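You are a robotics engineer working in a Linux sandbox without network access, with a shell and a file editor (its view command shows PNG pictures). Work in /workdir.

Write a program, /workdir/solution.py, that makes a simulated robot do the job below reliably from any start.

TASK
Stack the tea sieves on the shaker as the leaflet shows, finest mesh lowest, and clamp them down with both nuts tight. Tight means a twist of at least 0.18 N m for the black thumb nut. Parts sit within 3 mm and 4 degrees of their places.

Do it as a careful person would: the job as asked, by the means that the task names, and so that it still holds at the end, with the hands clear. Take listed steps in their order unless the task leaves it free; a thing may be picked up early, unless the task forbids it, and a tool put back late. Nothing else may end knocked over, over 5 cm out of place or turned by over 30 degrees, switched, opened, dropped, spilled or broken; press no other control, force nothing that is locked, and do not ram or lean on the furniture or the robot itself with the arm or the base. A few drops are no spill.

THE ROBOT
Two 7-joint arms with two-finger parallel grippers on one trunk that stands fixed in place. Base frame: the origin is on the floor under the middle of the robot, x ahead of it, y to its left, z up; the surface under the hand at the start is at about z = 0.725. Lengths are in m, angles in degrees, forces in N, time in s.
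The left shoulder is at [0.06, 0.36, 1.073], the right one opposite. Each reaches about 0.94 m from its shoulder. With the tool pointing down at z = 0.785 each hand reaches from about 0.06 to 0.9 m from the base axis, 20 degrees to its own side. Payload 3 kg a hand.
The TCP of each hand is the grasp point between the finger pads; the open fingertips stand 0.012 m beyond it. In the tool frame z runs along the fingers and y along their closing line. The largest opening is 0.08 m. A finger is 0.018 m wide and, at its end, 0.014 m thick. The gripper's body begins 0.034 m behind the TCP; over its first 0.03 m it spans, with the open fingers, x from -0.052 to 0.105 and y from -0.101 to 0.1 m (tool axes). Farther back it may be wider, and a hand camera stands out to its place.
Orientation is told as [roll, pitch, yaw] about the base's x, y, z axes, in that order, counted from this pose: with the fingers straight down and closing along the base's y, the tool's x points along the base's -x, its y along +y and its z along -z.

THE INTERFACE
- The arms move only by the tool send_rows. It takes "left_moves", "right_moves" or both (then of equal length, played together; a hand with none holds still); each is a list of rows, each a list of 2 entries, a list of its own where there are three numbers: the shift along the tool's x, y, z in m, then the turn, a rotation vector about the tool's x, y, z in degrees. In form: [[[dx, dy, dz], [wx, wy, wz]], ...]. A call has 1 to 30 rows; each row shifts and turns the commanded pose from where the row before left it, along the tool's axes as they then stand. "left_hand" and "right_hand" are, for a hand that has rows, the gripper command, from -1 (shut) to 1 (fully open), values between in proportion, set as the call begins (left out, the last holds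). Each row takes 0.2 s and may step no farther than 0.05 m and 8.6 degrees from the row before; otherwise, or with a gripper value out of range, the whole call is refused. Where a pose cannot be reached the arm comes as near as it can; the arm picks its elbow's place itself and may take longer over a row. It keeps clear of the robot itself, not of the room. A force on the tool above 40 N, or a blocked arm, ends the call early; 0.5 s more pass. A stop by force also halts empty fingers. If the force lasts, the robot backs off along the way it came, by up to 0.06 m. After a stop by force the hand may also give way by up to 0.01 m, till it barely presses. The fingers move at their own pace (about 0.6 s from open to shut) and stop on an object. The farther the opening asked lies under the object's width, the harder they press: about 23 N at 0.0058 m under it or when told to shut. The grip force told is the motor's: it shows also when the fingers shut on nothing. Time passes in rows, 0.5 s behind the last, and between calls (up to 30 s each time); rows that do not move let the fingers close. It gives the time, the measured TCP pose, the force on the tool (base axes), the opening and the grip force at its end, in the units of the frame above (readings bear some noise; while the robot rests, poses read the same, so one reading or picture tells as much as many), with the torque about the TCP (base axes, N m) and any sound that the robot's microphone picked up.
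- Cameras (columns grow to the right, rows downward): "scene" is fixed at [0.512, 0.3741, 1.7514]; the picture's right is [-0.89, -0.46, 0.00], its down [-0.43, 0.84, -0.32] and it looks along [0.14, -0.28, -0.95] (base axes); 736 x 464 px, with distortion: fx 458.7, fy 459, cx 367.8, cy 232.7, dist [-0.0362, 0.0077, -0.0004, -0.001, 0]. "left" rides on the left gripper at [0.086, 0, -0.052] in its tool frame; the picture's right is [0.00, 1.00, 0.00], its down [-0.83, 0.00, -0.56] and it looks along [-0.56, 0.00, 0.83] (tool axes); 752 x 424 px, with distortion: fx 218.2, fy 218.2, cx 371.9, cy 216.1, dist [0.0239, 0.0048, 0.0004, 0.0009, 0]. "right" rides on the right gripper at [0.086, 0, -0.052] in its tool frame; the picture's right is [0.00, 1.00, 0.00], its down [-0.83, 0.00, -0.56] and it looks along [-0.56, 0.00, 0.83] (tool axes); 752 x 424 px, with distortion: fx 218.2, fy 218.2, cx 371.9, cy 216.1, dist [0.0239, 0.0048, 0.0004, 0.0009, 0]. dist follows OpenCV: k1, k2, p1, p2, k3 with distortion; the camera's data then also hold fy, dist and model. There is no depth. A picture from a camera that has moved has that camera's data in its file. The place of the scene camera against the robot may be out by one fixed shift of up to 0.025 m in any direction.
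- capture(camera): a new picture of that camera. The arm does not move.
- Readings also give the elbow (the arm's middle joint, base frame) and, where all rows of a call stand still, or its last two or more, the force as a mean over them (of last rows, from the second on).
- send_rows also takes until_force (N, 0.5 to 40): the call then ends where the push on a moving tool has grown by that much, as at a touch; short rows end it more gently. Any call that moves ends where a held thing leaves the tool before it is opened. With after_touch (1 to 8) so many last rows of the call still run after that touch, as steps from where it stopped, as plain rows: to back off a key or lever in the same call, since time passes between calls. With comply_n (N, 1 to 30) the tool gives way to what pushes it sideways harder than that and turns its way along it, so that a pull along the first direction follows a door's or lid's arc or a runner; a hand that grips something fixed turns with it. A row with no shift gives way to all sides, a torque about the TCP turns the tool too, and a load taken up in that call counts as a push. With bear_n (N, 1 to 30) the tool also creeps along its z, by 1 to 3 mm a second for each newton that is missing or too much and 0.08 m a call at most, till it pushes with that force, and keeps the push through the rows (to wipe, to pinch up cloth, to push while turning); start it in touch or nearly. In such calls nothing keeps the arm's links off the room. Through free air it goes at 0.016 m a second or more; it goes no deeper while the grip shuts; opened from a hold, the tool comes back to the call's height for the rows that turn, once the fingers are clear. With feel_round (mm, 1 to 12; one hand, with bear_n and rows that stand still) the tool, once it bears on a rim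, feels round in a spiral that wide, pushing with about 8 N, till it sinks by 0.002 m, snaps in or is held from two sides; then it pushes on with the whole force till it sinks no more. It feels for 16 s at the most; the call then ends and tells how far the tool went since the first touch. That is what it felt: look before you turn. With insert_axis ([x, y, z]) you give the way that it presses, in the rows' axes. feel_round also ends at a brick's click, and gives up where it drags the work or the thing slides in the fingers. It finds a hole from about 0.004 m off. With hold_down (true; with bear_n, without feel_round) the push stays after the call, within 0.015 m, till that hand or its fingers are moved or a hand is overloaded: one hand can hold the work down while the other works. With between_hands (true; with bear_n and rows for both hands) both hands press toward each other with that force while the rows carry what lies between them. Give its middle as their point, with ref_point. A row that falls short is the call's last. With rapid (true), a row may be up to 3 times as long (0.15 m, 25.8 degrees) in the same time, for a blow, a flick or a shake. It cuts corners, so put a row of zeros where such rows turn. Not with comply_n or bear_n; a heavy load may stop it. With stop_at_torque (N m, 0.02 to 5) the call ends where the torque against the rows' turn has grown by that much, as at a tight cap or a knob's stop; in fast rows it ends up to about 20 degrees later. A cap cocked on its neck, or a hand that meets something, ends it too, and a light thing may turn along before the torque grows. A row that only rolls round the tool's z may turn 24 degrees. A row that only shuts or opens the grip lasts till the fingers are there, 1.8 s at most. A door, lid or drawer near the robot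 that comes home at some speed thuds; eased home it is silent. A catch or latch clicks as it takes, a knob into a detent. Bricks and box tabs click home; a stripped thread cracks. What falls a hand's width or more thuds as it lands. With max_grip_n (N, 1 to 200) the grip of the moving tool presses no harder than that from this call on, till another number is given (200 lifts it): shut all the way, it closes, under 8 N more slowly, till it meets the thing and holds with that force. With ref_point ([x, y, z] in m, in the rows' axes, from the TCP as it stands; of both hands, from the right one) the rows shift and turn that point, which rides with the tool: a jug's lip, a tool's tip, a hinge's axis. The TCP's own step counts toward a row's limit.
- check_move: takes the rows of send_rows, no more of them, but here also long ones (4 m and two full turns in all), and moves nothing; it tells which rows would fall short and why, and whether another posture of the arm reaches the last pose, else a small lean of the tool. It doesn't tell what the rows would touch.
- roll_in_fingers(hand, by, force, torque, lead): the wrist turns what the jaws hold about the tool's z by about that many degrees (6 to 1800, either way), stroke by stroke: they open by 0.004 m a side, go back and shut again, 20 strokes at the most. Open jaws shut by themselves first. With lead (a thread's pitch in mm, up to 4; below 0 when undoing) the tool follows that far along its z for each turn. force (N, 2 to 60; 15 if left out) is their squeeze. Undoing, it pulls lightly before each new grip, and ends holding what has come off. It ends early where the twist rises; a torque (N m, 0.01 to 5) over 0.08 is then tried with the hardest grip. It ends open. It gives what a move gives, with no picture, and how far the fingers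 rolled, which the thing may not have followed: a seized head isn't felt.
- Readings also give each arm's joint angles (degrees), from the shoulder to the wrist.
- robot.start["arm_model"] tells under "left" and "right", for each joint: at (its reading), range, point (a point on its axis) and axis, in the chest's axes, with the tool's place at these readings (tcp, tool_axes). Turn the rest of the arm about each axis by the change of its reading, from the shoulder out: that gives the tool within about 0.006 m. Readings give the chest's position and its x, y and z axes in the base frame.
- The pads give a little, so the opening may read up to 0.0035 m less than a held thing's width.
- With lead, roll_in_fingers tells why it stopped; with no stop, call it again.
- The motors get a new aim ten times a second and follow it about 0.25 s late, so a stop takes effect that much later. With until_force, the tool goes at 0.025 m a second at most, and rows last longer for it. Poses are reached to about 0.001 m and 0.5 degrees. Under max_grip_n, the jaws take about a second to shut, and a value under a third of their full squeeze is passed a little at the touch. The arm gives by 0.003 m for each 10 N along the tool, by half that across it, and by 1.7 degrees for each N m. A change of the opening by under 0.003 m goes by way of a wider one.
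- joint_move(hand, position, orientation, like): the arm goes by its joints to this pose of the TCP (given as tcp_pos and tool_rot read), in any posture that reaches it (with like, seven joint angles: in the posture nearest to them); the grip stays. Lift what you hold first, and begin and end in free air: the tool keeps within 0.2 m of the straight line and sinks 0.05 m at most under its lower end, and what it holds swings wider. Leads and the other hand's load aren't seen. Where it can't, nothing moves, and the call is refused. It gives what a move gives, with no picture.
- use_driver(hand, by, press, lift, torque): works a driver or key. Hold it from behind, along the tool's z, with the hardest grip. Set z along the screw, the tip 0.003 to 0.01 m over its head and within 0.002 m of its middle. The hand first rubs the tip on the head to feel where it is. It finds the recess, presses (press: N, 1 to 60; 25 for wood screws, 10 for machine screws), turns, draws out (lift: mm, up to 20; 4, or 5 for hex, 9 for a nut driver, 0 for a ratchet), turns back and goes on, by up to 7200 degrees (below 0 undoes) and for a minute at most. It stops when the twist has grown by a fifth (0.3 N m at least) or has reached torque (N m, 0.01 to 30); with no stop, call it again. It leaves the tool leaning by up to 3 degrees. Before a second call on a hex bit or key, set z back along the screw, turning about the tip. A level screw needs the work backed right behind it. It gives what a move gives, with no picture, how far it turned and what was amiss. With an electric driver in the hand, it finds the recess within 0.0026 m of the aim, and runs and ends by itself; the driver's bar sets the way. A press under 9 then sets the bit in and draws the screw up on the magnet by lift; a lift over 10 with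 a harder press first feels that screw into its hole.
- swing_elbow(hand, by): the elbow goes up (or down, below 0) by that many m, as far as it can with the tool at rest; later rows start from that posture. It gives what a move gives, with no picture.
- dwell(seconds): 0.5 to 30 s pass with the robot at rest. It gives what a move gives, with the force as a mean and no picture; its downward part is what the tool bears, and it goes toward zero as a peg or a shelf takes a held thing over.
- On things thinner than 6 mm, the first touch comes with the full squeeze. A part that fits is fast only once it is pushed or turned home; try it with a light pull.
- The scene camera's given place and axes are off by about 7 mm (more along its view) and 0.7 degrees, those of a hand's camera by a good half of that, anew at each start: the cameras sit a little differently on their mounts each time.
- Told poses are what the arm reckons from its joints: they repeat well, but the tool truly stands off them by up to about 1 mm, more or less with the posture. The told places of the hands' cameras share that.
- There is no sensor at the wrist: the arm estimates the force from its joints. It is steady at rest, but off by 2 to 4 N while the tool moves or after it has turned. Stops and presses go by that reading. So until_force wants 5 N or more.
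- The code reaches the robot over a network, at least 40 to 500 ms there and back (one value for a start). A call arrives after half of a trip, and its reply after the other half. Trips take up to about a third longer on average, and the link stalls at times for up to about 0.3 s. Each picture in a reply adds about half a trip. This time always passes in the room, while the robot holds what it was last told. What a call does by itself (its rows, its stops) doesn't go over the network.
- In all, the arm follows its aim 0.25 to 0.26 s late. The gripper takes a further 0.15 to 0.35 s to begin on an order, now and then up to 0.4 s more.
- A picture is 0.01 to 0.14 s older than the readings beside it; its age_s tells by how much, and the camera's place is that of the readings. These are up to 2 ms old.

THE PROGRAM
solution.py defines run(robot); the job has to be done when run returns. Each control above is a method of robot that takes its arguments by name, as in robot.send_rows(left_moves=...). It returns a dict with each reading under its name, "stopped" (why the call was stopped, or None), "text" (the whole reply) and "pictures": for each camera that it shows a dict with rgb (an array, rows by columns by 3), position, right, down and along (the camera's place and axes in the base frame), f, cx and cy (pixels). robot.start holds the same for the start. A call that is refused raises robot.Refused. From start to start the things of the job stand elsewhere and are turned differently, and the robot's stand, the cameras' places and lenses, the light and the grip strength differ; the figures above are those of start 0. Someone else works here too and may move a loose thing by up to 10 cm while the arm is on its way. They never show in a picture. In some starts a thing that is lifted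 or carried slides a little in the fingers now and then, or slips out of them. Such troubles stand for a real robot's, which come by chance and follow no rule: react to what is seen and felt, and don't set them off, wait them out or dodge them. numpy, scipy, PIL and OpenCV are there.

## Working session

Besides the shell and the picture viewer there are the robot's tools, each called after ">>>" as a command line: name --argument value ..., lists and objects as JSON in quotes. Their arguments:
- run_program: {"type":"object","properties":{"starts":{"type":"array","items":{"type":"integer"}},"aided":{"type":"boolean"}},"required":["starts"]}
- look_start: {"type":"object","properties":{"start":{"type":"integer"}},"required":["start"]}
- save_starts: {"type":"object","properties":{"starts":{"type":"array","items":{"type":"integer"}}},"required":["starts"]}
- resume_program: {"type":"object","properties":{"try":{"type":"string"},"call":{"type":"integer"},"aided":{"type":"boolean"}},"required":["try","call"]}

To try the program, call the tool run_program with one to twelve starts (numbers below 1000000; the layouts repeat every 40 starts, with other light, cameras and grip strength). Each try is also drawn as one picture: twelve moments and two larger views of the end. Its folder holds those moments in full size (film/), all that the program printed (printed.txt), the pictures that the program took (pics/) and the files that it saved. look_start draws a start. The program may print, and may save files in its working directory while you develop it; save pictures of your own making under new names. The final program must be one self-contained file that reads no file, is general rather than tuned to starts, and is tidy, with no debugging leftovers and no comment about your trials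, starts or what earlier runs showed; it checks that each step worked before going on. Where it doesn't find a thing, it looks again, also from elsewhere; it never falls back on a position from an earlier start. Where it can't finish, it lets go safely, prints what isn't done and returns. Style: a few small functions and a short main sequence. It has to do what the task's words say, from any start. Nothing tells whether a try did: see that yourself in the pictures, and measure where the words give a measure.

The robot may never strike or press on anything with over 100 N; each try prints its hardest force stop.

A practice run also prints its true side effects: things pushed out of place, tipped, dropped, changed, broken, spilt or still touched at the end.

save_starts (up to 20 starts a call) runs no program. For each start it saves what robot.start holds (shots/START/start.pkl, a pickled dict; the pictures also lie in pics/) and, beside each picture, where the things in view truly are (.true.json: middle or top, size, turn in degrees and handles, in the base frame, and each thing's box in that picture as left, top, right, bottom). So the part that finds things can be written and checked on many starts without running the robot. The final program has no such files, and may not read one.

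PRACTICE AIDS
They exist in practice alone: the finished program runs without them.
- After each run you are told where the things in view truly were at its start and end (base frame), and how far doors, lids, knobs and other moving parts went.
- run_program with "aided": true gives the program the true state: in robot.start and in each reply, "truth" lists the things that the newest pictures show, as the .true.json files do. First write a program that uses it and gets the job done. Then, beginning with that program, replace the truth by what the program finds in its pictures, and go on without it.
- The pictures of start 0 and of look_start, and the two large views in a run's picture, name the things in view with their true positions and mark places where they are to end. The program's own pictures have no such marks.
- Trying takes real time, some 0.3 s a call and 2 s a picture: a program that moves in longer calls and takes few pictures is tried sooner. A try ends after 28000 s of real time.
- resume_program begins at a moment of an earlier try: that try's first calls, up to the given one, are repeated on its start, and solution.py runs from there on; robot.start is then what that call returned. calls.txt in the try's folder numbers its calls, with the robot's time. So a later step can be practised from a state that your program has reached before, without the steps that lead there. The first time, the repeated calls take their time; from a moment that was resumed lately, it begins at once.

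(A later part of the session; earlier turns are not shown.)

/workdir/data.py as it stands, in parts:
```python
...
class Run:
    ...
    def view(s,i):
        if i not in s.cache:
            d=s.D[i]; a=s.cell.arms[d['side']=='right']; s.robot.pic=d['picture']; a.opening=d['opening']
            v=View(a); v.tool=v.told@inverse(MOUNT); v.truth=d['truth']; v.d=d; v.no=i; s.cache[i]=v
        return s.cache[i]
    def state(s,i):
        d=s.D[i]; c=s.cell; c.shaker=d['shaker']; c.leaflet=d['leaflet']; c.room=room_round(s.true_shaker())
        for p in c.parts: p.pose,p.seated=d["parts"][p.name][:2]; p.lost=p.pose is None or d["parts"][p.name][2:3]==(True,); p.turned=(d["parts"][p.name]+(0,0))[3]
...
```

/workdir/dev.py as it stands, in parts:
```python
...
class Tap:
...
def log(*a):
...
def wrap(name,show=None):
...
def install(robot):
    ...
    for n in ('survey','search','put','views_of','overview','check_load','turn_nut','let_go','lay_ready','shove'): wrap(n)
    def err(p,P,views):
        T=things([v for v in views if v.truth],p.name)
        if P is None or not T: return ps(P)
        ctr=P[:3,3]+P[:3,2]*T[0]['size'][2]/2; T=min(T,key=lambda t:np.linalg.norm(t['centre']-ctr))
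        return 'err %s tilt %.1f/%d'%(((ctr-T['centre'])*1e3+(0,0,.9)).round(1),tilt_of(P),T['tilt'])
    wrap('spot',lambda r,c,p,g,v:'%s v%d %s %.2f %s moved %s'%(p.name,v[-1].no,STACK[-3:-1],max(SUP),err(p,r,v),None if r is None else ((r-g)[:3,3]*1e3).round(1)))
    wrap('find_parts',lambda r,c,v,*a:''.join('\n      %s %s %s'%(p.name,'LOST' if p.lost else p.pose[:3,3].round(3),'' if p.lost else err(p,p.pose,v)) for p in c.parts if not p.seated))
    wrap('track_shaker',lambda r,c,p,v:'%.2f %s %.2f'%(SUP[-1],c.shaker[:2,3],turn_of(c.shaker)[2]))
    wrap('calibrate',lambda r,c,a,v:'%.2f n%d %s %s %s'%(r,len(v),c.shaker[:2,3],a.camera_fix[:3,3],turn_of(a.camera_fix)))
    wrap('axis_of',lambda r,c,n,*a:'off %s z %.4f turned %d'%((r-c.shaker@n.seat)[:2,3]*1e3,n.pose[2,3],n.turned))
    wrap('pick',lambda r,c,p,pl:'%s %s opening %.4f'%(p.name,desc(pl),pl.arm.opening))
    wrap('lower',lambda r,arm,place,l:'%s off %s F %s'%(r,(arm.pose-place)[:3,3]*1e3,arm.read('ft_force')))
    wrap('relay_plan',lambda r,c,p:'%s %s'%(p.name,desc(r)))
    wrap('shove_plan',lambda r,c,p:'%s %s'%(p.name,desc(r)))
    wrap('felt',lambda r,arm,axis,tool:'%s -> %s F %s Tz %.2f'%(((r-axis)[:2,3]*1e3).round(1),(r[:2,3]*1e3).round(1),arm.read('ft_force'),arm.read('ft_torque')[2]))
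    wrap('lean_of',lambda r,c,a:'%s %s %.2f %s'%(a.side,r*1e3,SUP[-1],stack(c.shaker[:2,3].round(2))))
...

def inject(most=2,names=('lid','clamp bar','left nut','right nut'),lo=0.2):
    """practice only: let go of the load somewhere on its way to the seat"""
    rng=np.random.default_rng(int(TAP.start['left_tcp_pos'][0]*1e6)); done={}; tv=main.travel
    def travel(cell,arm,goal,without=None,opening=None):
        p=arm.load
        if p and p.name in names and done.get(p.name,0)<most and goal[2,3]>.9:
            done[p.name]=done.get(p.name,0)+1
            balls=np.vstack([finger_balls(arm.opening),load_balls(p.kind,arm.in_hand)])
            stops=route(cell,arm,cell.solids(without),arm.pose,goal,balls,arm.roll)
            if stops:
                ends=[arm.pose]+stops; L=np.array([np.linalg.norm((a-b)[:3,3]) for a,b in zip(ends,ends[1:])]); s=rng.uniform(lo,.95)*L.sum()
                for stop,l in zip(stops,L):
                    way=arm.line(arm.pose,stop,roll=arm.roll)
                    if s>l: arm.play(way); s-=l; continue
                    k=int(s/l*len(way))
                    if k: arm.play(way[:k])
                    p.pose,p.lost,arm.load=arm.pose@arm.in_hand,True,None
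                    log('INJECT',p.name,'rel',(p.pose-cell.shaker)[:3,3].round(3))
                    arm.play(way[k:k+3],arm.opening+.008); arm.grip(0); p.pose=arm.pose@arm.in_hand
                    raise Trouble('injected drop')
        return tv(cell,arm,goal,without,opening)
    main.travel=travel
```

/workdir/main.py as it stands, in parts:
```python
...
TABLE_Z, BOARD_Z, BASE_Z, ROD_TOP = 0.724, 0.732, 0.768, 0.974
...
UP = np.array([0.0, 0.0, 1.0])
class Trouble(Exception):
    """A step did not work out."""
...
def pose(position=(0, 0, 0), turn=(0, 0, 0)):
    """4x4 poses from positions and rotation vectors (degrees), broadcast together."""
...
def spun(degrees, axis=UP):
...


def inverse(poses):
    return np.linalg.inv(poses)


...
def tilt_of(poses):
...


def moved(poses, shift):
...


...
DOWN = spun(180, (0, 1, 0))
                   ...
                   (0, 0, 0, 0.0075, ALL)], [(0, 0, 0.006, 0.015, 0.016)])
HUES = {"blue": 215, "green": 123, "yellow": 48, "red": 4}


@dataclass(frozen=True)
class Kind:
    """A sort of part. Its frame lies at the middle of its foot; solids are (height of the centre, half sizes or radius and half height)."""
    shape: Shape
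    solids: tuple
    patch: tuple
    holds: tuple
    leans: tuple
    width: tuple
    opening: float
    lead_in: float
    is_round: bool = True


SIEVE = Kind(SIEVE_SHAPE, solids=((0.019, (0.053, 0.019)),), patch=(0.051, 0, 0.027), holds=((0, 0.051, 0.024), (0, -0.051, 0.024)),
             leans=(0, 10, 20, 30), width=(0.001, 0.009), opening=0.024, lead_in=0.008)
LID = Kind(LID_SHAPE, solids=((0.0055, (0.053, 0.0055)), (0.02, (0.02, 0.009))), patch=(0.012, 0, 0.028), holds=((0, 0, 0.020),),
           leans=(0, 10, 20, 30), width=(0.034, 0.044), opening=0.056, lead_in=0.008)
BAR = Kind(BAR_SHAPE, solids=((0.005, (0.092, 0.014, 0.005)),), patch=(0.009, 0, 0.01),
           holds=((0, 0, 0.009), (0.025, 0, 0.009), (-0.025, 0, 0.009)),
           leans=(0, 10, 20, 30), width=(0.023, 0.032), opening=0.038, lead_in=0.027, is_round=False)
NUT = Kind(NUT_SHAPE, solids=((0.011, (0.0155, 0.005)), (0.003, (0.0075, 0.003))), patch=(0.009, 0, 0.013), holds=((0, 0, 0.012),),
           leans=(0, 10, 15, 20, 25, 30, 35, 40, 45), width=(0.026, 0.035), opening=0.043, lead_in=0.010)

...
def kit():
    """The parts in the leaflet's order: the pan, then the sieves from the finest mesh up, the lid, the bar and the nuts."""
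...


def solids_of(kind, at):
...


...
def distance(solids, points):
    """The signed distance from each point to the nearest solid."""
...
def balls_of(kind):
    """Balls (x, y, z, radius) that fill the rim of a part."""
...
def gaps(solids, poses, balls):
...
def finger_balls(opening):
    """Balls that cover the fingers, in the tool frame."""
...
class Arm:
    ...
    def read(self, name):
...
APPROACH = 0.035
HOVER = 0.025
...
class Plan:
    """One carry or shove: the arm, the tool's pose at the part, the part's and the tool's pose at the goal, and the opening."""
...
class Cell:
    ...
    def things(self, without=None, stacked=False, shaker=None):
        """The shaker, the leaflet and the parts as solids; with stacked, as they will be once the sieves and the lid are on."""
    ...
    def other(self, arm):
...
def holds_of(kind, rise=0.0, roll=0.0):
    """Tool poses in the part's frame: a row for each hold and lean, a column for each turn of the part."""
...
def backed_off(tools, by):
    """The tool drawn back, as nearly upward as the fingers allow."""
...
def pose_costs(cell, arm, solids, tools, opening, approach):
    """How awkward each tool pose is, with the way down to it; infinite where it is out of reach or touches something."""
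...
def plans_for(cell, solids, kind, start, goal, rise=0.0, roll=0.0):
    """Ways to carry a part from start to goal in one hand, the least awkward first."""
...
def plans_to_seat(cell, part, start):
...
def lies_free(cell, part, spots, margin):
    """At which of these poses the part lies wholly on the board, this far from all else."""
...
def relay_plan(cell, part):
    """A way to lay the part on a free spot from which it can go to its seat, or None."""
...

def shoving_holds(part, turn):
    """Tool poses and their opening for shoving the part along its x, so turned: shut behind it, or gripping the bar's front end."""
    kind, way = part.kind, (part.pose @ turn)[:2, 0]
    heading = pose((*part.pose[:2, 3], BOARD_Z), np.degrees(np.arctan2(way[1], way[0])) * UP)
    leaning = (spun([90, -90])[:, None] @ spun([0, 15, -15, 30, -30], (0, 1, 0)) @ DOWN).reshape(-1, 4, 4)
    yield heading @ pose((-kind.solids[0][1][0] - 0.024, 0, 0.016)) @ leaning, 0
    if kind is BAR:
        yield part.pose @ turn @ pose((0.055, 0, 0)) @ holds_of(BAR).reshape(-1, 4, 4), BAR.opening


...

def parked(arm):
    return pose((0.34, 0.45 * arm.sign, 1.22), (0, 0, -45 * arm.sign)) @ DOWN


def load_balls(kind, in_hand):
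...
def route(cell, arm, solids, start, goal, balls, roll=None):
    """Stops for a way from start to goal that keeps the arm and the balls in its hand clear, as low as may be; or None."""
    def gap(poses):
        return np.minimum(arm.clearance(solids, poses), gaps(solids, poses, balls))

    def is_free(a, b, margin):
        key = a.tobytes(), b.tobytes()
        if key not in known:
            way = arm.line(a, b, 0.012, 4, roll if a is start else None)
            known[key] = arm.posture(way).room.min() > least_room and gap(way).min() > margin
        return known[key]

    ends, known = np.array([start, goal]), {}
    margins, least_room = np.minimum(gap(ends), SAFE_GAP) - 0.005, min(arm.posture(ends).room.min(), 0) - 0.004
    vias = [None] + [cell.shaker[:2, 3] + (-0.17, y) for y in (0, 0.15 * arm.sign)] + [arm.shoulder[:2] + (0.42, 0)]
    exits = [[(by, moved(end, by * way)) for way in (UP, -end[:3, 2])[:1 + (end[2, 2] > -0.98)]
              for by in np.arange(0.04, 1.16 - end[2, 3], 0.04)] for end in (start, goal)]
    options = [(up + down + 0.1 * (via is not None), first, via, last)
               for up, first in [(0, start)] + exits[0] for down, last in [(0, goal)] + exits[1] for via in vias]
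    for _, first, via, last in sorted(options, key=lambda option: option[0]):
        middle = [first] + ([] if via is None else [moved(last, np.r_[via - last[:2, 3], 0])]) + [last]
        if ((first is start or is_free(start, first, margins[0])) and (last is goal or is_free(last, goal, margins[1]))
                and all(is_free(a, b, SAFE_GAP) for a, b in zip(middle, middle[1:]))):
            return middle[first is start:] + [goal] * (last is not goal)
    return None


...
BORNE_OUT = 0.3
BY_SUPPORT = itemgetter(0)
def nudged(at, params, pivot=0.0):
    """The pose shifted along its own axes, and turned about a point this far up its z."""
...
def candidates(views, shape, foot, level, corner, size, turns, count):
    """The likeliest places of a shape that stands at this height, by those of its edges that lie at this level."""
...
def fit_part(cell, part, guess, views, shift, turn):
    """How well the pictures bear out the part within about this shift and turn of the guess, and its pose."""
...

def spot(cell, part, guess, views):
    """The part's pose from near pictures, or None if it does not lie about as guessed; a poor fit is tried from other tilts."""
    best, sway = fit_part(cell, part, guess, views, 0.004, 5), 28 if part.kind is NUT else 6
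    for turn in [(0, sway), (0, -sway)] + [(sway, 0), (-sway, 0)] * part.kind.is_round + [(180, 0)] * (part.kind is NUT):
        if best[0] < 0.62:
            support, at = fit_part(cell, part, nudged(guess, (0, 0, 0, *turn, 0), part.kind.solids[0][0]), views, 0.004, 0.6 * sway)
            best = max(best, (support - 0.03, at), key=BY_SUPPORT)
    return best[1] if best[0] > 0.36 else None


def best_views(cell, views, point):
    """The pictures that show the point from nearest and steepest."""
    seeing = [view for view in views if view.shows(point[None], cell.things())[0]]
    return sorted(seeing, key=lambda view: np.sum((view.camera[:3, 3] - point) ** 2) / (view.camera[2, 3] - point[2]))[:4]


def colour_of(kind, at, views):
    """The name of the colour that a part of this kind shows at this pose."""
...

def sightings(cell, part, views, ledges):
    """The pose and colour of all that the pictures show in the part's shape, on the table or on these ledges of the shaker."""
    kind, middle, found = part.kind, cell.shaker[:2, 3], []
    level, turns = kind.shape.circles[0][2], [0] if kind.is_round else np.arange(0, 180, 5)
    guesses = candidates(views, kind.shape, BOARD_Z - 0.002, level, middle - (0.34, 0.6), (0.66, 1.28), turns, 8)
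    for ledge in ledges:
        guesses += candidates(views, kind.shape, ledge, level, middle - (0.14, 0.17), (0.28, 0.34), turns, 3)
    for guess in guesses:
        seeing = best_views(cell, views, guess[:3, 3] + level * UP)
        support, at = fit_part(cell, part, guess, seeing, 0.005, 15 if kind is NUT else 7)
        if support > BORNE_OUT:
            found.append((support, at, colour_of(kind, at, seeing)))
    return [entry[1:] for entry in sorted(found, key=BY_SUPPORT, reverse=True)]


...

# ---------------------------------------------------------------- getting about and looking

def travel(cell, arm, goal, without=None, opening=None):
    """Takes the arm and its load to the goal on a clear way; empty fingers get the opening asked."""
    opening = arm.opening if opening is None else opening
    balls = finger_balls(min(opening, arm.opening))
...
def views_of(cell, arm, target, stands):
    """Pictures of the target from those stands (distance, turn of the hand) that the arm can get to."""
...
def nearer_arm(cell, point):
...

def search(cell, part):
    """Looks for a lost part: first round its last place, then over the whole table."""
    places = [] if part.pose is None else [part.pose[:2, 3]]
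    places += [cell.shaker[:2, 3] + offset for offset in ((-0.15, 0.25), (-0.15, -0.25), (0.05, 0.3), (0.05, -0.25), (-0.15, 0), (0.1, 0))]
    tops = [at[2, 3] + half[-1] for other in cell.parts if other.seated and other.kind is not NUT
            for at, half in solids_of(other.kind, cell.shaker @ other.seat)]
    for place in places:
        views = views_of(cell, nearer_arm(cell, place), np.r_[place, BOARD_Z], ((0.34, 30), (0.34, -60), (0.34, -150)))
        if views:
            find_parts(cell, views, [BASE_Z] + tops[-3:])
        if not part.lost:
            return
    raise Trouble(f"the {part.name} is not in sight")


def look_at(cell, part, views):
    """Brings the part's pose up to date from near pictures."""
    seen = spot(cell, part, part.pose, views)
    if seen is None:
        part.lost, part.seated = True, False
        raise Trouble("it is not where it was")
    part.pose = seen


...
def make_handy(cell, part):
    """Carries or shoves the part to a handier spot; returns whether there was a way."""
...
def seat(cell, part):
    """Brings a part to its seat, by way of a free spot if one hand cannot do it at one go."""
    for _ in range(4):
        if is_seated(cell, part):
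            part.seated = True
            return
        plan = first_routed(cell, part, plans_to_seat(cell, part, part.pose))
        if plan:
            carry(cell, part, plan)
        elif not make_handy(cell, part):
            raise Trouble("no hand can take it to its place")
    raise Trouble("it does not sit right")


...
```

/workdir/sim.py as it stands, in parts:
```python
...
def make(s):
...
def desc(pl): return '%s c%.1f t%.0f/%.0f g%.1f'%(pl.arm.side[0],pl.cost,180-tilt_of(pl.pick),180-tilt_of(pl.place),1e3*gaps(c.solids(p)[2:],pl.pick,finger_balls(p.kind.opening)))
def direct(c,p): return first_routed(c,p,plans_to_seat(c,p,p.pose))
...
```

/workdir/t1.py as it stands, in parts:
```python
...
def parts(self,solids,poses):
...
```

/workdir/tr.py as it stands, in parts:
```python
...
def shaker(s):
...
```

View /workdir/v/a.png

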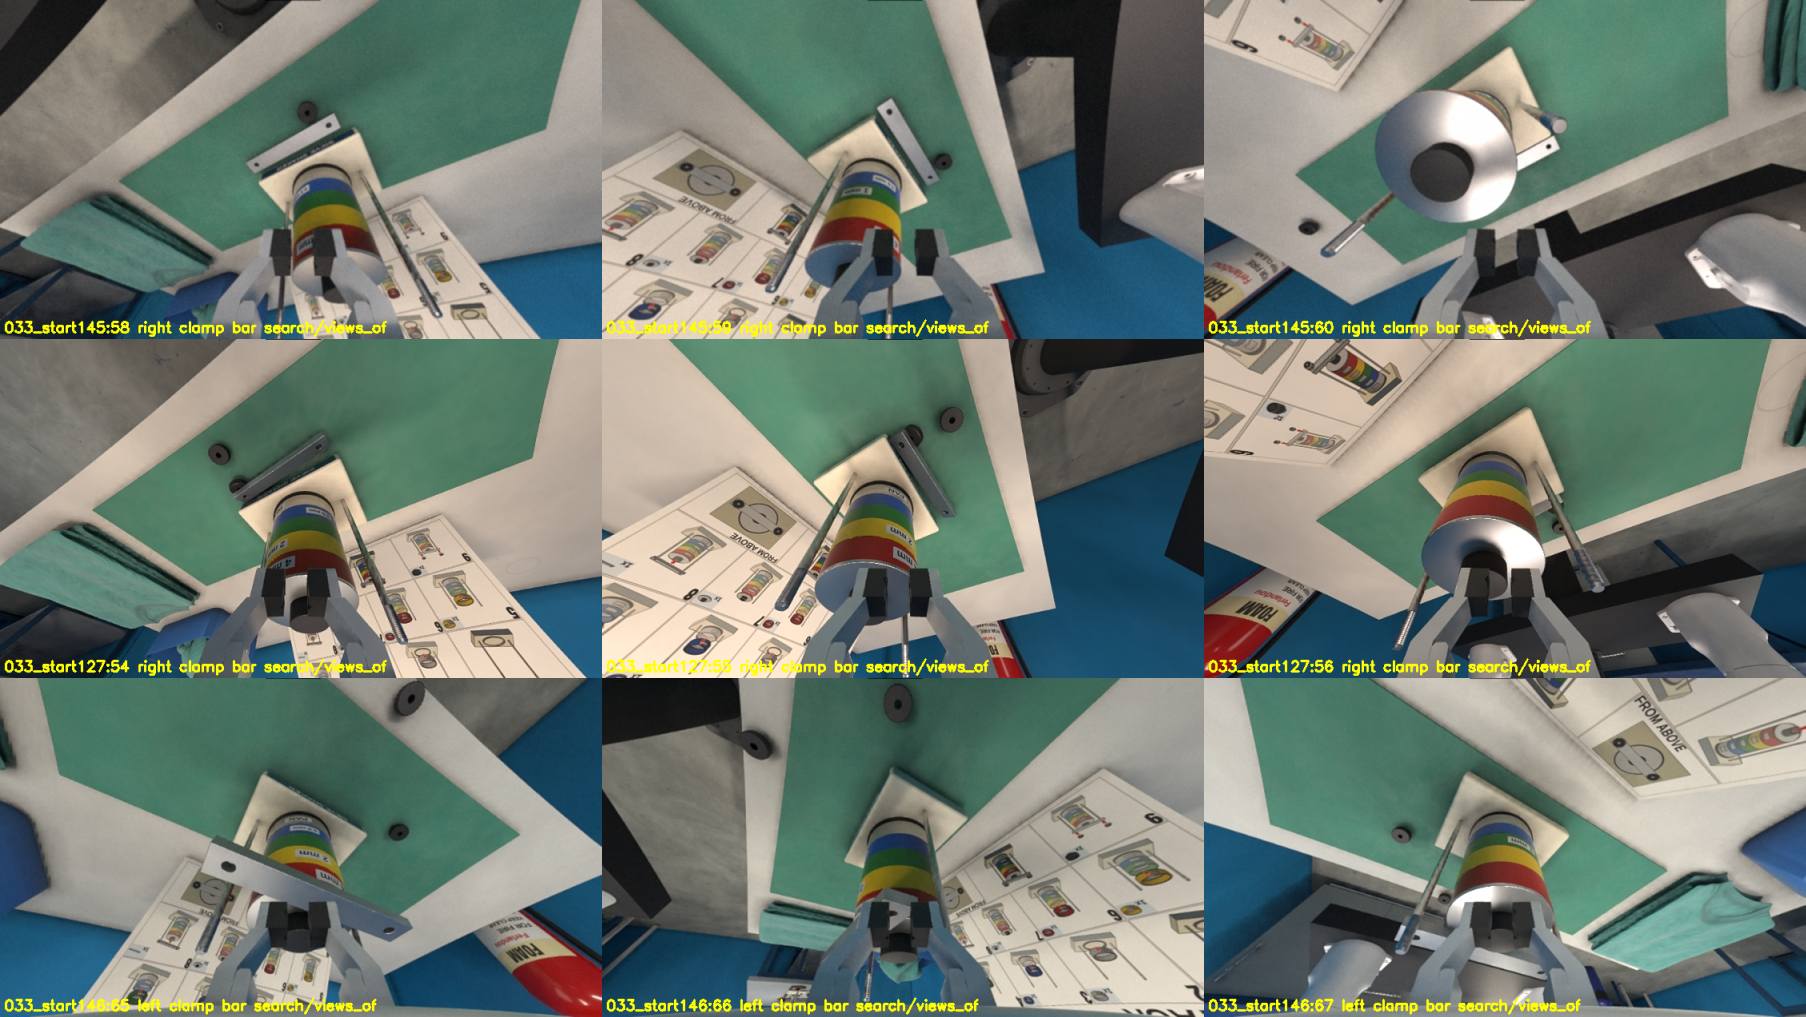

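```bash
cd /workdir; rm -rf src_v3; cp -r src src_v3; cat sim.py; cat mc.py | head -70; cat build.sh
```

```text
from main import *
from tr import truth,shaker
import pickle,time,sys
class Fake:
    def __init__(s,st): s.start=st
def underside(kind):
    a=np.arange(0,2*np.pi,.1); c=np.c_[np.cos(a),np.sin(a)]
    if kind is BAR: return np.array([(x,y,0) for x in np.linspace(-.092,.092,93) for y in np.linspace(-.014,.014,15)])
    rings={id(SIEVE):[(.048,0),(.053,.008)],id(LID):[(.048,0),(.053,.008)],id(NUT):[(.008,0),(.004,0),(.0155,.004),(.012,.004)]}[id(kind)]
    return np.vstack([np.c_[c*r,0*a+z] for r,z in rings])
def true_pose(kind,t,sh):
    h=t['size'][2]; tilt=t['tilt'] if t['tilt']<90 else 180-t['tilt']
    P=pose(t['centre'])
    if tilt>=1:
        q=np.array(t['centre'][:2])-sh-BOARD_CENTRE; o=np.abs(q)-BOARD_HALF; d=np.zeros(3)
        if kind is BAR: d[0]=np.sign(q[0])
        else: k=np.argmax(o); d[k]=np.sign(q[k])
        P=P@pose(turn=np.cross(UP,d)*tilt)
    return P@spun(t['yaw'])@pose((0,0,-h/2))
NAMES={'pan':'sieve pan','lid':'sieve lid','left nut':'black thumb nut','right nut':'black thumb nut'}
def make(s):
    st=pickle.load(open(f'shots/{s}/start.pkl','rb')); r=Fake(st); c=Cell(r,[Arm(r,'left'),Arm(r,'right')])
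    sh=np.array(shaker(s)); c.shaker=pose((*sh,BASE_Z)); c.room=room_round(c.shaker); T=truth(s)
    L=[t for t in T if t['name']=='sieve leaflet']
    c.leaflet=pose(L[0]['centre'],(0,0,L[0]['yaw']+90))@spun(35,(0,1,0)) if L else pose((sh[0]+.25,sh[1]+(0 if s!=24 else .01),.858))@spun(35,(0,1,0))
    for p in c.parts:
        t=[t for t in T if t['name']==NAMES.get(p.name,p.name)][0]; T.remove(t); p.pose=moved(true_pose(p.kind,t,sh),-.001*UP); p.lost=False
    return c
def desc(pl): return '%s c%.1f t%.0f/%.0f g%.1f'%(pl.arm.side[0],pl.cost,180-tilt_of(pl.pick),180-tilt_of(pl.place),1e3*gaps(c.solids(p)[2:],pl.pick,finger_balls(p.kind.opening)))
def direct(c,p): return first_routed(c,p,plans_to_seat(c,p,p.pose))
if __name__=='__main__':
  for s in [int(a) for a in sys.argv[1:]] or range(40):
    c=make(s); t0=time.time(); out=[]
    if s==26: c.leaflet[0,3]=c.shaker[0,3]+.277
    for p in c.parts[:5:-1]:
        if tilt_of(p.pose)>6 or not plans_to_seat(c,p,p.pose):
            pl=relay_plan(c,p); out.append('%s RELAY '%p.name[:3]+(desc(pl) if pl else 'FAIL %s tilt %d yaw %d'%((p.pose[:2,3]-c.shaker[:2,3]).round(3),tilt_of(p.pose),turn_of(p.pose)[2])))
            sp=shove_plan(c,p)
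            if sp: out.append('SHOVE %s c%.1f t%d by %s'%(sp.arm.side[0],sp.cost,180-tilt_of(sp.pick),(sp.goal-p.pose)[:2,3].round(2)))
            if sp and (not pl or sp.cost<pl.cost): pl=sp; out[-1]+=' CHOSEN'
            if pl: p.pose=pl.goal
    for p in c.parts:
        pl=direct(c,p)
        if not pl:
            pl=relay_plan(c,p); out.append('%s RELAY '%p.name+(desc(pl) if pl else 'FAIL'))
            if pl: p.pose=pl.goal; pl=direct(c,p)
        if not pl or pl.cost>2.5: out.append(p.name[:3]+' '+(desc(pl) if pl else 'FAIL'))
        p.pose=c.shaker@p.seat
    for p in c.parts[7:]: stroke_plan(c,p)
    print(s,shaker(s),'%.0fs'%(time.time()-t0),' | '.join(out),flush=True)
from sim import *
import main
np.set_printoptions(precision=3,suppress=True,linewidth=200)
def best_way(c,p):
    ways=[(pl,n) for pl,n in ((relay_plan(c,p),'relay'),(shove_plan(c,p),'shove')) if pl]
    return min(ways,key=lambda w:w[0].cost) if ways else (None,'NONE')
def solve(c,p):
    out=[]
    for _ in range(4):
        pl=first_routed(c,p,plans_to_seat(c,p,p.pose))
        if pl: return out+['direct %.1f'%pl.cost]
        pl,n=best_way(c,p)
        if not pl: return out+['FAIL']
        out.append('%s %.1f'%(n,pl.cost)); p.pose=pl.goal
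    return out+['FAIL']
if __name__=='__main__':
  which=[int(i) for i in sys.argv[1].split(',')]; n=int(sys.argv[2]); tot={}
  for s in [int(a) for a in sys.argv[3:]]:
    rng=np.random.default_rng(s); c=make(s)
    if s==26: c.leaflet[0,3]=c.shaker[0,3]+.277
    for p in c.parts[:5:-1]:
        if tilt_of(p.pose)>6 or not plans_to_seat(c,p,p.pose):
            pl,_=best_way(c,p)
            if pl: p.pose=pl.goal
    for i,p in enumerate(c.parts):
        P0=p.pose.copy()
        for k in range(n*(i in which)):
            for _ in range(50):
                a=rng.uniform(0,7); P=moved(P0,rng.uniform(.05,.1)*np.array([np.cos(a),np.sin(a),0])); yaw=np.degrees(np.arctan2(P[1,0],P[0,0]))
                P=pose((*P[:2,3],BOARD_Z),(0,0,yaw))
                if lies_free(c,p,P[None],0.005)[0]: break
            else: continue
            p.pose=P; r=solve(c,p); key=(p.kind.solids[0][1][0],'FAIL' if r[-1]=='FAIL' else len(r)); tot[key]=tot.get(key,0)+1
            if r[-1]=='FAIL' or max(float(x.split()[1]) for x in r)>6: print(s,p.name,c.shaker[:2,3],(P-c.shaker)[:2,3],'yaw %d'%yaw,r,flush=True)
        p.pose=c.shaker@p.seat; p.seated=True
  print(sorted(tot.items(),key=str))
#!/bin/bash
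cd /workdir && cat src/[a-z]_*.py > main.py && python3 -c "import main"
```

```bash
cd /workdir; python3 - <<'E'
import re
def sub(f,a,b):
    s=open(f).read(); assert s.count(a)==1,(f,a,s.count(a)); open(f,'w').write(s.replace(a,b))
W='src/b_world.py'
sub(W,'''HUES = {"blue": 215, "green": 123, "yellow": 48, "red": 4}
''','''HUES = {"blue": 215, "green": 123, "yellow": 48, "red": 4}


def all_ways(*angles):
    """Tilts by these angles about y and about x, either way."""
    return tuple((angle * x, angle * y) for angle in angles for x, y in ((0, 1), (0, -1), (1, 0), (-1, 0)))
''')
sub(W,'''    lead_in: float
    is_round''','''    lead_in: float
    tilts: tuple = all_ways(6)
    is_round''')
sub(W,'lead_in=0.027, is_round=False)','lead_in=0.027, tilts=all_ways(6)[:2], is_round=False)')
sub(W,'opening=0.043, lead_in=0.010)','opening=0.043, lead_in=0.010,\n           tilts=all_ways(28) + ((180, 0),))')

F='src/f_see.py'
s=open(F).read()
a=s.index('def spot('); b=s.index('def best_views(')
s=s[:a]+'''def best_fit(cell, part, guess, views, shift, tilts):
    """As fit_part, but a poor fit is tried again from these tilts."""
    best = fit_part(cell, part, guess, views, shift, 5)
    for tilt in tilts:
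        if best[0] < 0.62:
            tilted = nudged(guess, (0, 0, 0, *tilt, 0), part.kind.solids[0][0])
            support, at = fit_part(cell, part, tilted, views, shift, min(0.6 * np.abs(tilt).max(), 17))
            best = max(best, (support - 0.03, at), key=BY_SUPPORT)
    return best


def spot(cell, part, guess, views):
    """The part's pose from near pictures, or None if it does not lie about as guessed."""
    support, at = best_fit(cell, part, guess, views, 0.004, part.kind.tilts)
    return at if support > 0.36 else None


'''+s[b:]
a=s.index('def sightings(')
s=s[:a]+'''def could_lie(cell, kind, at):
    """Whether a part of this kind would rest on something at this pose, and not stick in anything."""
    core = at[:3, 3] + max(kind.solids)[0] * at[:3, 2]
    return distance(cell.things(), core) > -0.002 and gaps(cell.room + cell.things(), at, balls_of(kind)) < 0.012


def sightings(cell, part, views, ledges=()):
    """The poses, the likeliest first, at which the pictures show the part's shape and colour, on the table or on these ledges."""
    kind, middle, found = part.kind, cell.shaker[:2, 3], []
    level, turns = kind.shape.circles[0][2], [0] if kind.is_round else np.arange(0, 180, 5)
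    guesses = candidates(views, kind.shape, BOARD_Z - 0.002, level, middle - (0.34, 0.6), (0.66, 1.28), turns, 8)
    for ledge in ledges:
        guesses += candidates(views, kind.shape, ledge, level, middle - (0.14, 0.17), (0.28, 0.34), turns, 3)
    for guess in guesses:
        seeing = best_views(cell, views, guess[:3, 3] + level * UP)
        support, at = fit_part(cell, part, guess, seeing, 0.005, 15 if kind is NUT else 7)
        if support > BORNE_OUT and could_lie(cell, kind, at):
            found.append((support, at, colour_of(kind, at, seeing)))
    return [entry[1:] for entry in sorted(found, key=BY_SUPPORT, reverse=True)]


def find_parts(cell, views):
    """Finds those of the parts that the pictures show."""
    for kind in (LID, SIEVE, BAR, NUT):
        wanted = [part for part in cell.parts if part.kind is kind]
        for at, colour in sightings(cell, wanted[0], views):
            part = next((part for part in wanted if part.lost and part.colour == colour), None)
            if part and could_lie(cell, kind, at):
                part.pose, part.lost = at, False
'''
s=s.replace('''"""The poses, the likeliest first, at which the pictures show the part's shape and colour, on the table or on these ledges."""''','''"""The pose and colour of all that the pictures show in the part's shape, on the table or on these ledges of the shaker."""''')
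open(F,'w').write(s)

G='src/g_act.py'
s=open(G).read()
a=s.index('def search('); b=s.index('def look_at(')
s=s[:a]+'''def finds_of(cell, part):
    """Yields the near fit of each thing that looks like the part: round its last place, on the stack, then all over the table."""
    ledges = [BASE_Z] + [at[2, 3] + half[-1] for other in cell.parts if other.seated and other.kind is not NUT
                         for at, half in solids_of(other.kind, cell.shaker @ other.seat)][-3:]
    places = [] if part.pose is None else [(*part.pose[:2, 3], BOARD_Z), (*cell.shaker[:2, 3], max(ledges) - 0.06)]
    places += [(*(cell.shaker[:2, 3] + offset), BOARD_Z) for offset in SEARCH_ROUND]
    for place in np.array(places):
        views = views_of(cell, nearer_arm(cell, place), place, ((0.34, 30), (0.34, -60), (0.34, -150)))
        guesses = [at for at, colour in sightings(cell, part, views, ledges) if colour == part.colour] if views else []
        for guess in guesses[:2]:
            near = views_of(cell, nearer_arm(cell, guess[:3, 3]), guess[:3, 3], ((0.2, 0), (0.2, -90)))
            support, at = best_fit(cell, part, guess, near, 0.007, all_ways(15, 32) + part.kind.tilts[4:])
            if near and could_lie(cell, part.kind, at) and colour_of(part.kind, at, near) == part.colour:
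                yield support, at


def search(cell, part):
    """Looks for a lost part until a find is beyond doubt; failing that, the best find has to do."""
    best = (0.42, None)
    for find in finds_of(cell, part):
        best = max(best, find, key=BY_SUPPORT)
        if best[0] > 0.53:
            break
    if best[1] is None:
        raise Trouble(f"the {part.name} is not in sight")
    part.pose, part.lost = best[1], False


'''+s[b:]
s=s.replace('''# ---------------------------------------------------------------- getting about and looking
''','''# ---------------------------------------------------------------- getting about and looking

SEARCH_ROUND = ((-0.15, 0.25), (-0.15, -0.25), (0.05, 0.3), (0.05, -0.25), (-0.15, 0), (0.1, 0))

''')
s=s.replace('''        elif not make_handy(cell, part):
            raise''','''        elif not make_handy(cell, part):
            part.lost = True
            raise''')
open(G,'w').write(s)

P='src/d_plan.py'
s=open(P).read()
a=s.index('def shoving_holds('); b=s.index('def parked(')
s=s[:a]+'''def shoving_holds(kind, heading):
    """Tool poses and their opening for shoving a part along the heading's x: shut behind it, or gripping the bar's front end."""
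    leaning = (spun([90, -90])[:, None] @ spun([0, 15, -15, 30, -30], (0, 1, 0)) @ DOWN).reshape(-1, 4, 4)
    yield heading @ pose((-kind.solids[0][1][0] - 0.024, 0, 0.016)) @ leaning, 0
    if kind is BAR:
        yield heading @ pose((0.055, 0, 0)) @ holds_of(BAR).reshape(-1, 4, 4), BAR.opening


def shove_plan(cell, part):
    """A straight shove along the board to where the part is easier to lift, or None; the bar goes only lengthwise."""
    kind, solids, plans = part.kind, cell.solids(part), []
    flat = pose((*part.pose[:2, 3], BOARD_Z), np.degrees(np.arctan2(part.pose[1, 0], part.pose[0, 0])) * UP)
    for heading, length in product(flat @ spun(np.arange(0, 360, 45 if kind.is_round else 180)), (0.04, 0.08, 0.12, 0.16)):
        steps = np.outer(np.linspace(0, length, 9), heading[:3, 0])
        goal = moved(flat, steps[-1])
        if lies_free(cell, part, moved(flat, steps[1:]), -0.002).all():
            for lift, arm, (tools, opening) in product(plans_for(cell, solids, kind, goal, goal)[:1], cell.arms, shoving_holds(kind, heading)):
                paths = moved(tools, steps[:, None] * (1 if opening else 1 + 0.01 / length))
                costs = pose_costs(cell, arm, solids, paths, opening, APPROACH).max(0)
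                path = paths[:, costs.argmin()]
                plans.append(Plan(costs.min() + lift.cost + 5 * length, arm, path[0], goal, path[-1], opening))
    return min((plan for plan in plans if np.isfinite(plan.cost)), key=lambda plan: plan.cost, default=None)


'''+s[b:]
open(P,'w').write(s)
E
./build.sh
cat > t17.py <<'E'
from sim import *
import main
from multiprocessing import Pool
def go(s):
    c=make(s); out=[]
    if s==26: c.leaflet[0,3]=c.shaker[0,3]+.277
    for p in c.parts[:5:-1]:
        if tilt_of(p.pose)>6 or not plans_to_seat(c,p,p.pose):
            ws=[w for w in (relay_plan(c,p),shove_plan(c,p)) if w]
            if ws: p.pose=min(ws,key=lambda w:w.cost).goal
    for p in c.parts:
        pl=direct(c,p)
        if not pl:
            pl=relay_plan(c,p); p.pose=pl.goal; pl=direct(c,p)
        lifted=backed_off(pl.pick,APPROACH); hover=moved(pl.place,UP*(p.kind.lead_in+HOVER))
        load=np.vstack([finger_balls(p.kind.width[1]),load_balls(p.kind,inverse(pl.place)@pl.goal)])
        st=[lifted]+route(c,pl.arm,c.solids(p),lifted,hover,load); X=np.array([(a-c.shaker)[:3,3] for a in st])
        L=np.linalg.norm(np.diff(X,axis=0),axis=1).sum(); D=np.linalg.norm(X[0,:2]-X[-1,:2])+abs(X[0,2]-X[-1,2])
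        out.append((s,p.name,L,D,X[1:,0].min(),X[:,2].max()-X[-1,2]))
        p.pose=c.shaker@p.seat; p.seated=True
    return out
if __name__=='__main__':
    with Pool(2) as P: O=[o for r in P.map(go,range(40)) for o in r]
    for o in O:
        if o[4]<-.21 or o[2]>o[3]+.2: print('%d %s L %.2f D %.2f minx %.2f over %.2f'%o)
    for n in dict.fromkeys(o[1] for o in O): print(n,np.mean([o[2:] for o in O if o[1]==n],0).round(2))
E
OMP_NUM_THREADS=1 timeout 570 python3 t17.py; python3 - <<'E'
from data import *
R=Run('033_start145'); c=R.cell
n=len(R.D)-1; R.state(n); V=[R.view(i) for i in range(n-2,n+1)]; V[0].arm.camera_fix=R.D[n]['fix']
bar=c.parts[6]; bar.pose=sightings(c,bar,V)[0][0]; bar.lost=False; print(dev.desc(shove_plan(c,bar)))
E
```

```text
0 blue sieve L 0.66 D 0.35 minx -0.17 over 0.16
0 green sieve L 0.69 D 0.39 minx -0.17 over 0.16
0 red sieve L 0.55 D 0.32 minx -0.17 over 0.08
1 green sieve L 0.69 D 0.40 minx -0.05 over 0.24
1 red sieve L 0.55 D 0.33 minx -0.17 over 0.08
2 red sieve L 0.55 D 0.33 minx -0.17 over 0.08
3 red sieve L 0.55 D 0.33 minx -0.17 over 0.08
4 green sieve L 0.69 D 0.40 minx -0.05 over 0.24
4 red sieve L 0.55 D 0.33 minx -0.17 over 0.08
6 red sieve L 0.55 D 0.33 minx -0.17 over 0.08
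6 right nut L 0.75 D 0.49 minx -0.12 over 0.00
7 blue sieve L 0.68 D 0.36 minx -0.17 over 0.16
7 green sieve L 0.67 D 0.29 minx -0.17 over 0.16
7 red sieve L 0.55 D 0.33 minx -0.17 over 0.08
8 green sieve L 0.75 D 0.46 minx -0.17 over 0.16
8 red sieve L 0.54 D 0.32 minx -0.17 over 0.08
9 red sieve L 0.55 D 0.32 minx -0.17 over 0.08
10 red sieve L 0.55 D 0.33 minx -0.17 over 0.08
11 green sieve L 0.72 D 0.43 minx -0.05 over 0.24
11 red sieve L 0.55 D 0.33 minx -0.17 over 0.08
12 green sieve L 0.80 D 0.45 minx -0.17 over 0.12
12 red sieve L 0.55 D 0.33 minx -0.17 over 0.08
13 green sieve L 0.69 D 0.37 minx -0.17 over 0.16
13 red sieve L 0.55 D 0.33 minx -0.17 over 0.08
14 red sieve L 0.55 D 0.33 minx -0.17 over 0.08
15 green sieve L 0.65 D 0.42 minx -0.17 over 0.10
15 red sieve L 0.55 D 0.33 minx -0.17 over 0.08
16 green sieve L 0.70 D 0.41 minx -0.05 over 0.24
16 red sieve L 0.55 D 0.33 minx -0.17 over 0.08
17 red sieve L 0.55 D 0.33 minx -0.17 over 0.08
18 green sieve L 0.70 D 0.41 minx -0.05 over 0.24
18 red sieve L 0.55 D 0.33 minx -0.17 over 0.08
19 red sieve L 0.55 D 0.33 minx -0.17 over 0.08
20 red sieve L 0.55 D 0.33 minx -0.17 over 0.08
21 red sieve L 0.58 D 0.34 minx -0.17 over 0.08
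22 red sieve L 0.55 D 0.33 minx -0.17 over 0.08
23 red sieve L 0.55 D 0.33 minx -0.17 over 0.08
24 red sieve L 0.55 D 0.33 minx -0.17 over 0.08
25 green sieve L 0.70 D 0.41 minx -0.05 over 0.24
25 red sieve L 0.55 D 0.33 minx -0.17 over 0.08
26 green sieve L 0.71 D 0.43 minx -0.05 over 0.24
27 green sieve L 0.68 D 0.34 minx -0.17 over 0.16
27 red sieve L 0.55 D 0.33 minx -0.17 over 0.08
28 green sieve L 0.64 D 0.25 minx -0.17 over 0.16
29 red sieve L 0.55 D 0.33 minx -0.17 over 0.08
29 clamp bar L 0.99 D 0.50 minx -0.32 over 0.00
31 red sieve L 0.55 D 0.33 minx -0.17 over 0.08
32 red sieve L 0.55 D 0.33 minx -0.17 over 0.08
33 red sieve L 0.55 D 0.33 minx -0.17 over 0.08
34 green sieve L 0.72 D 0.41 minx -0.17 over 0.16
34 red sieve L 0.55 D 0.33 minx -0.17 over 0.08
35 green sieve L 0.71 D 0.38 minx -0.17 over 0.16
35 red sieve L 0.55 D 0.33 minx -0.17 over 0.08
36 red sieve L 0.55 D 0.32 minx -0.17 over 0.08
37 green sieve L 0.67 D 0.35 minx -0.05 over 0.19
37 red sieve L 0.55 D 0.32 minx -0.17 over 0.08
38 green sieve L 0.70 D 0.41 minx -0.05 over 0.24
38 red sieve L 0.55 D 0.33 minx -0.17 over 0.08
39 red sieve L 0.55 D 0.33 minx -0.17 over 0.08
pan [ 0.4   0.34 -0.17  0.  ]
blue sieve [ 0.49  0.35 -0.17  0.01]
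green sieve [ 0.6   0.42 -0.14  0.09]
yellow sieve [ 0.49  0.47 -0.17  0.01]
red sieve [ 0.55  0.33 -0.16  0.08]
lid [ 0.42  0.4  -0.17  0.  ]
clamp bar [ 0.46  0.43 -0.17  0.  ]
left nut [ 0.43  0.43 -0.09  0.02]
right nut [ 0.49  0.49 -0.14  0.01]
r c5.3 t15/15 goal [ 0.459 -0.182  0.732]
```

```bash
cd /workdir; python3 - <<'E'
def sub(f,a,b):
    s=open(f).read(); assert s.count(a)==1,(f,a,s.count(a)); open(f,'w').write(s.replace(a,b))
P='src/d_plan.py'
sub(P,'''    vias = [None] + [cell.shaker[:2, 3] + (-0.17, y) for y in (0, 0.15 * arm.sign)] + [arm.shoulder[:2] + (0.42, 0)]
''','''    vias = [(0, None), (0.4, arm.shoulder[:2] + (0.42, 0))] + [(0.1, cell.shaker[:2, 3] + (-0.17, y)) for y in (0, 0.15 * arm.sign)]
''')
sub(P,'''    options = [(up + down + 0.1 * (via is not None), first, via, last)
               for up, first in [(0, start)] + exits[0] for down, last in [(0, goal)] + exits[1] for via in vias]''','''    options = [(up + down + detour, first, via, last)
               for up, first in [(0, start)] + exits[0] for down, last in [(0, goal)] + exits[1] for detour, via in vias]''')
D='dev.py'
sub(D,"def inject(most=2,names=('lid','clamp bar','left nut','right nut'),lo=0.2):","def inject(most=2,names=('lid','clamp bar','left nut','right nut'),lo=0.2,hi=.95):")
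sub(D,"rng.uniform(lo,.95)","rng.uniform(lo,hi)")
sub(D,"and goal[2,3]>.9:","and np.linalg.norm((goal@arm.in_hand-cell.shaker@p.seat)[:2,3])<.02 and np.linalg.norm((goal-arm.pose)[:2,3])>.05:")
sub(D,"    wrap('track_shaker'","""    wrap('best_fit',None)
    bf=main.best_fit
    def bf2(c,p,g,v,shift,t):
        r=bf(c,p,g,v,shift,t)
        if shift>.005: log('near',p.name,[x.no for x in v],'%.2f'%r[0],(r[1]-c.shaker)[:3,3].round(3),err(p,r[1],v),v and colour_of(p.kind,r[1],v))
        return r
    main.best_fit=bf2
    wrap('sightings',lambda r,c,p,v,*a:'%s v%d %s'%(p.name,v[0].no,[((at-c.shaker)[:3,3].round(2).tolist(),col) for at,col in r if col==p.colour or not a][:3] if a else ''))
    wrap('track_shaker'""")
sub(D,"    wrap('best_fit',None)\n","")
E
./build.sh; OMP_NUM_THREADS=1 timeout 570 python3 t17.py | grep -v "sieve L"
cat > solution.py <<'E'
import sys; sys.path.insert(0,'/workdir')
import main, dev
def run(robot):
    r=dev.install(robot); dev.inject(1,[p.name for p in main.kit()],.1,.6)
    main.run_down=main.seat; main.tighten=main.straighten=lambda c,p:None
    main.run(r)
E
```

```text
pan [ 0.4   0.34 -0.17  0.  ]
blue sieve [ 0.49  0.35 -0.17  0.01]
green sieve [ 0.6   0.42 -0.14  0.09]
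yellow sieve [ 0.49  0.47 -0.17  0.01]
red sieve [ 0.55  0.33 -0.16  0.08]
lid [ 0.42  0.4  -0.17  0.  ]
clamp bar [ 0.45  0.43 -0.17  0.  ]
left nut [ 0.43  0.43 -0.09  0.02]
right nut [ 0.49  0.49 -0.14  0.01]
```

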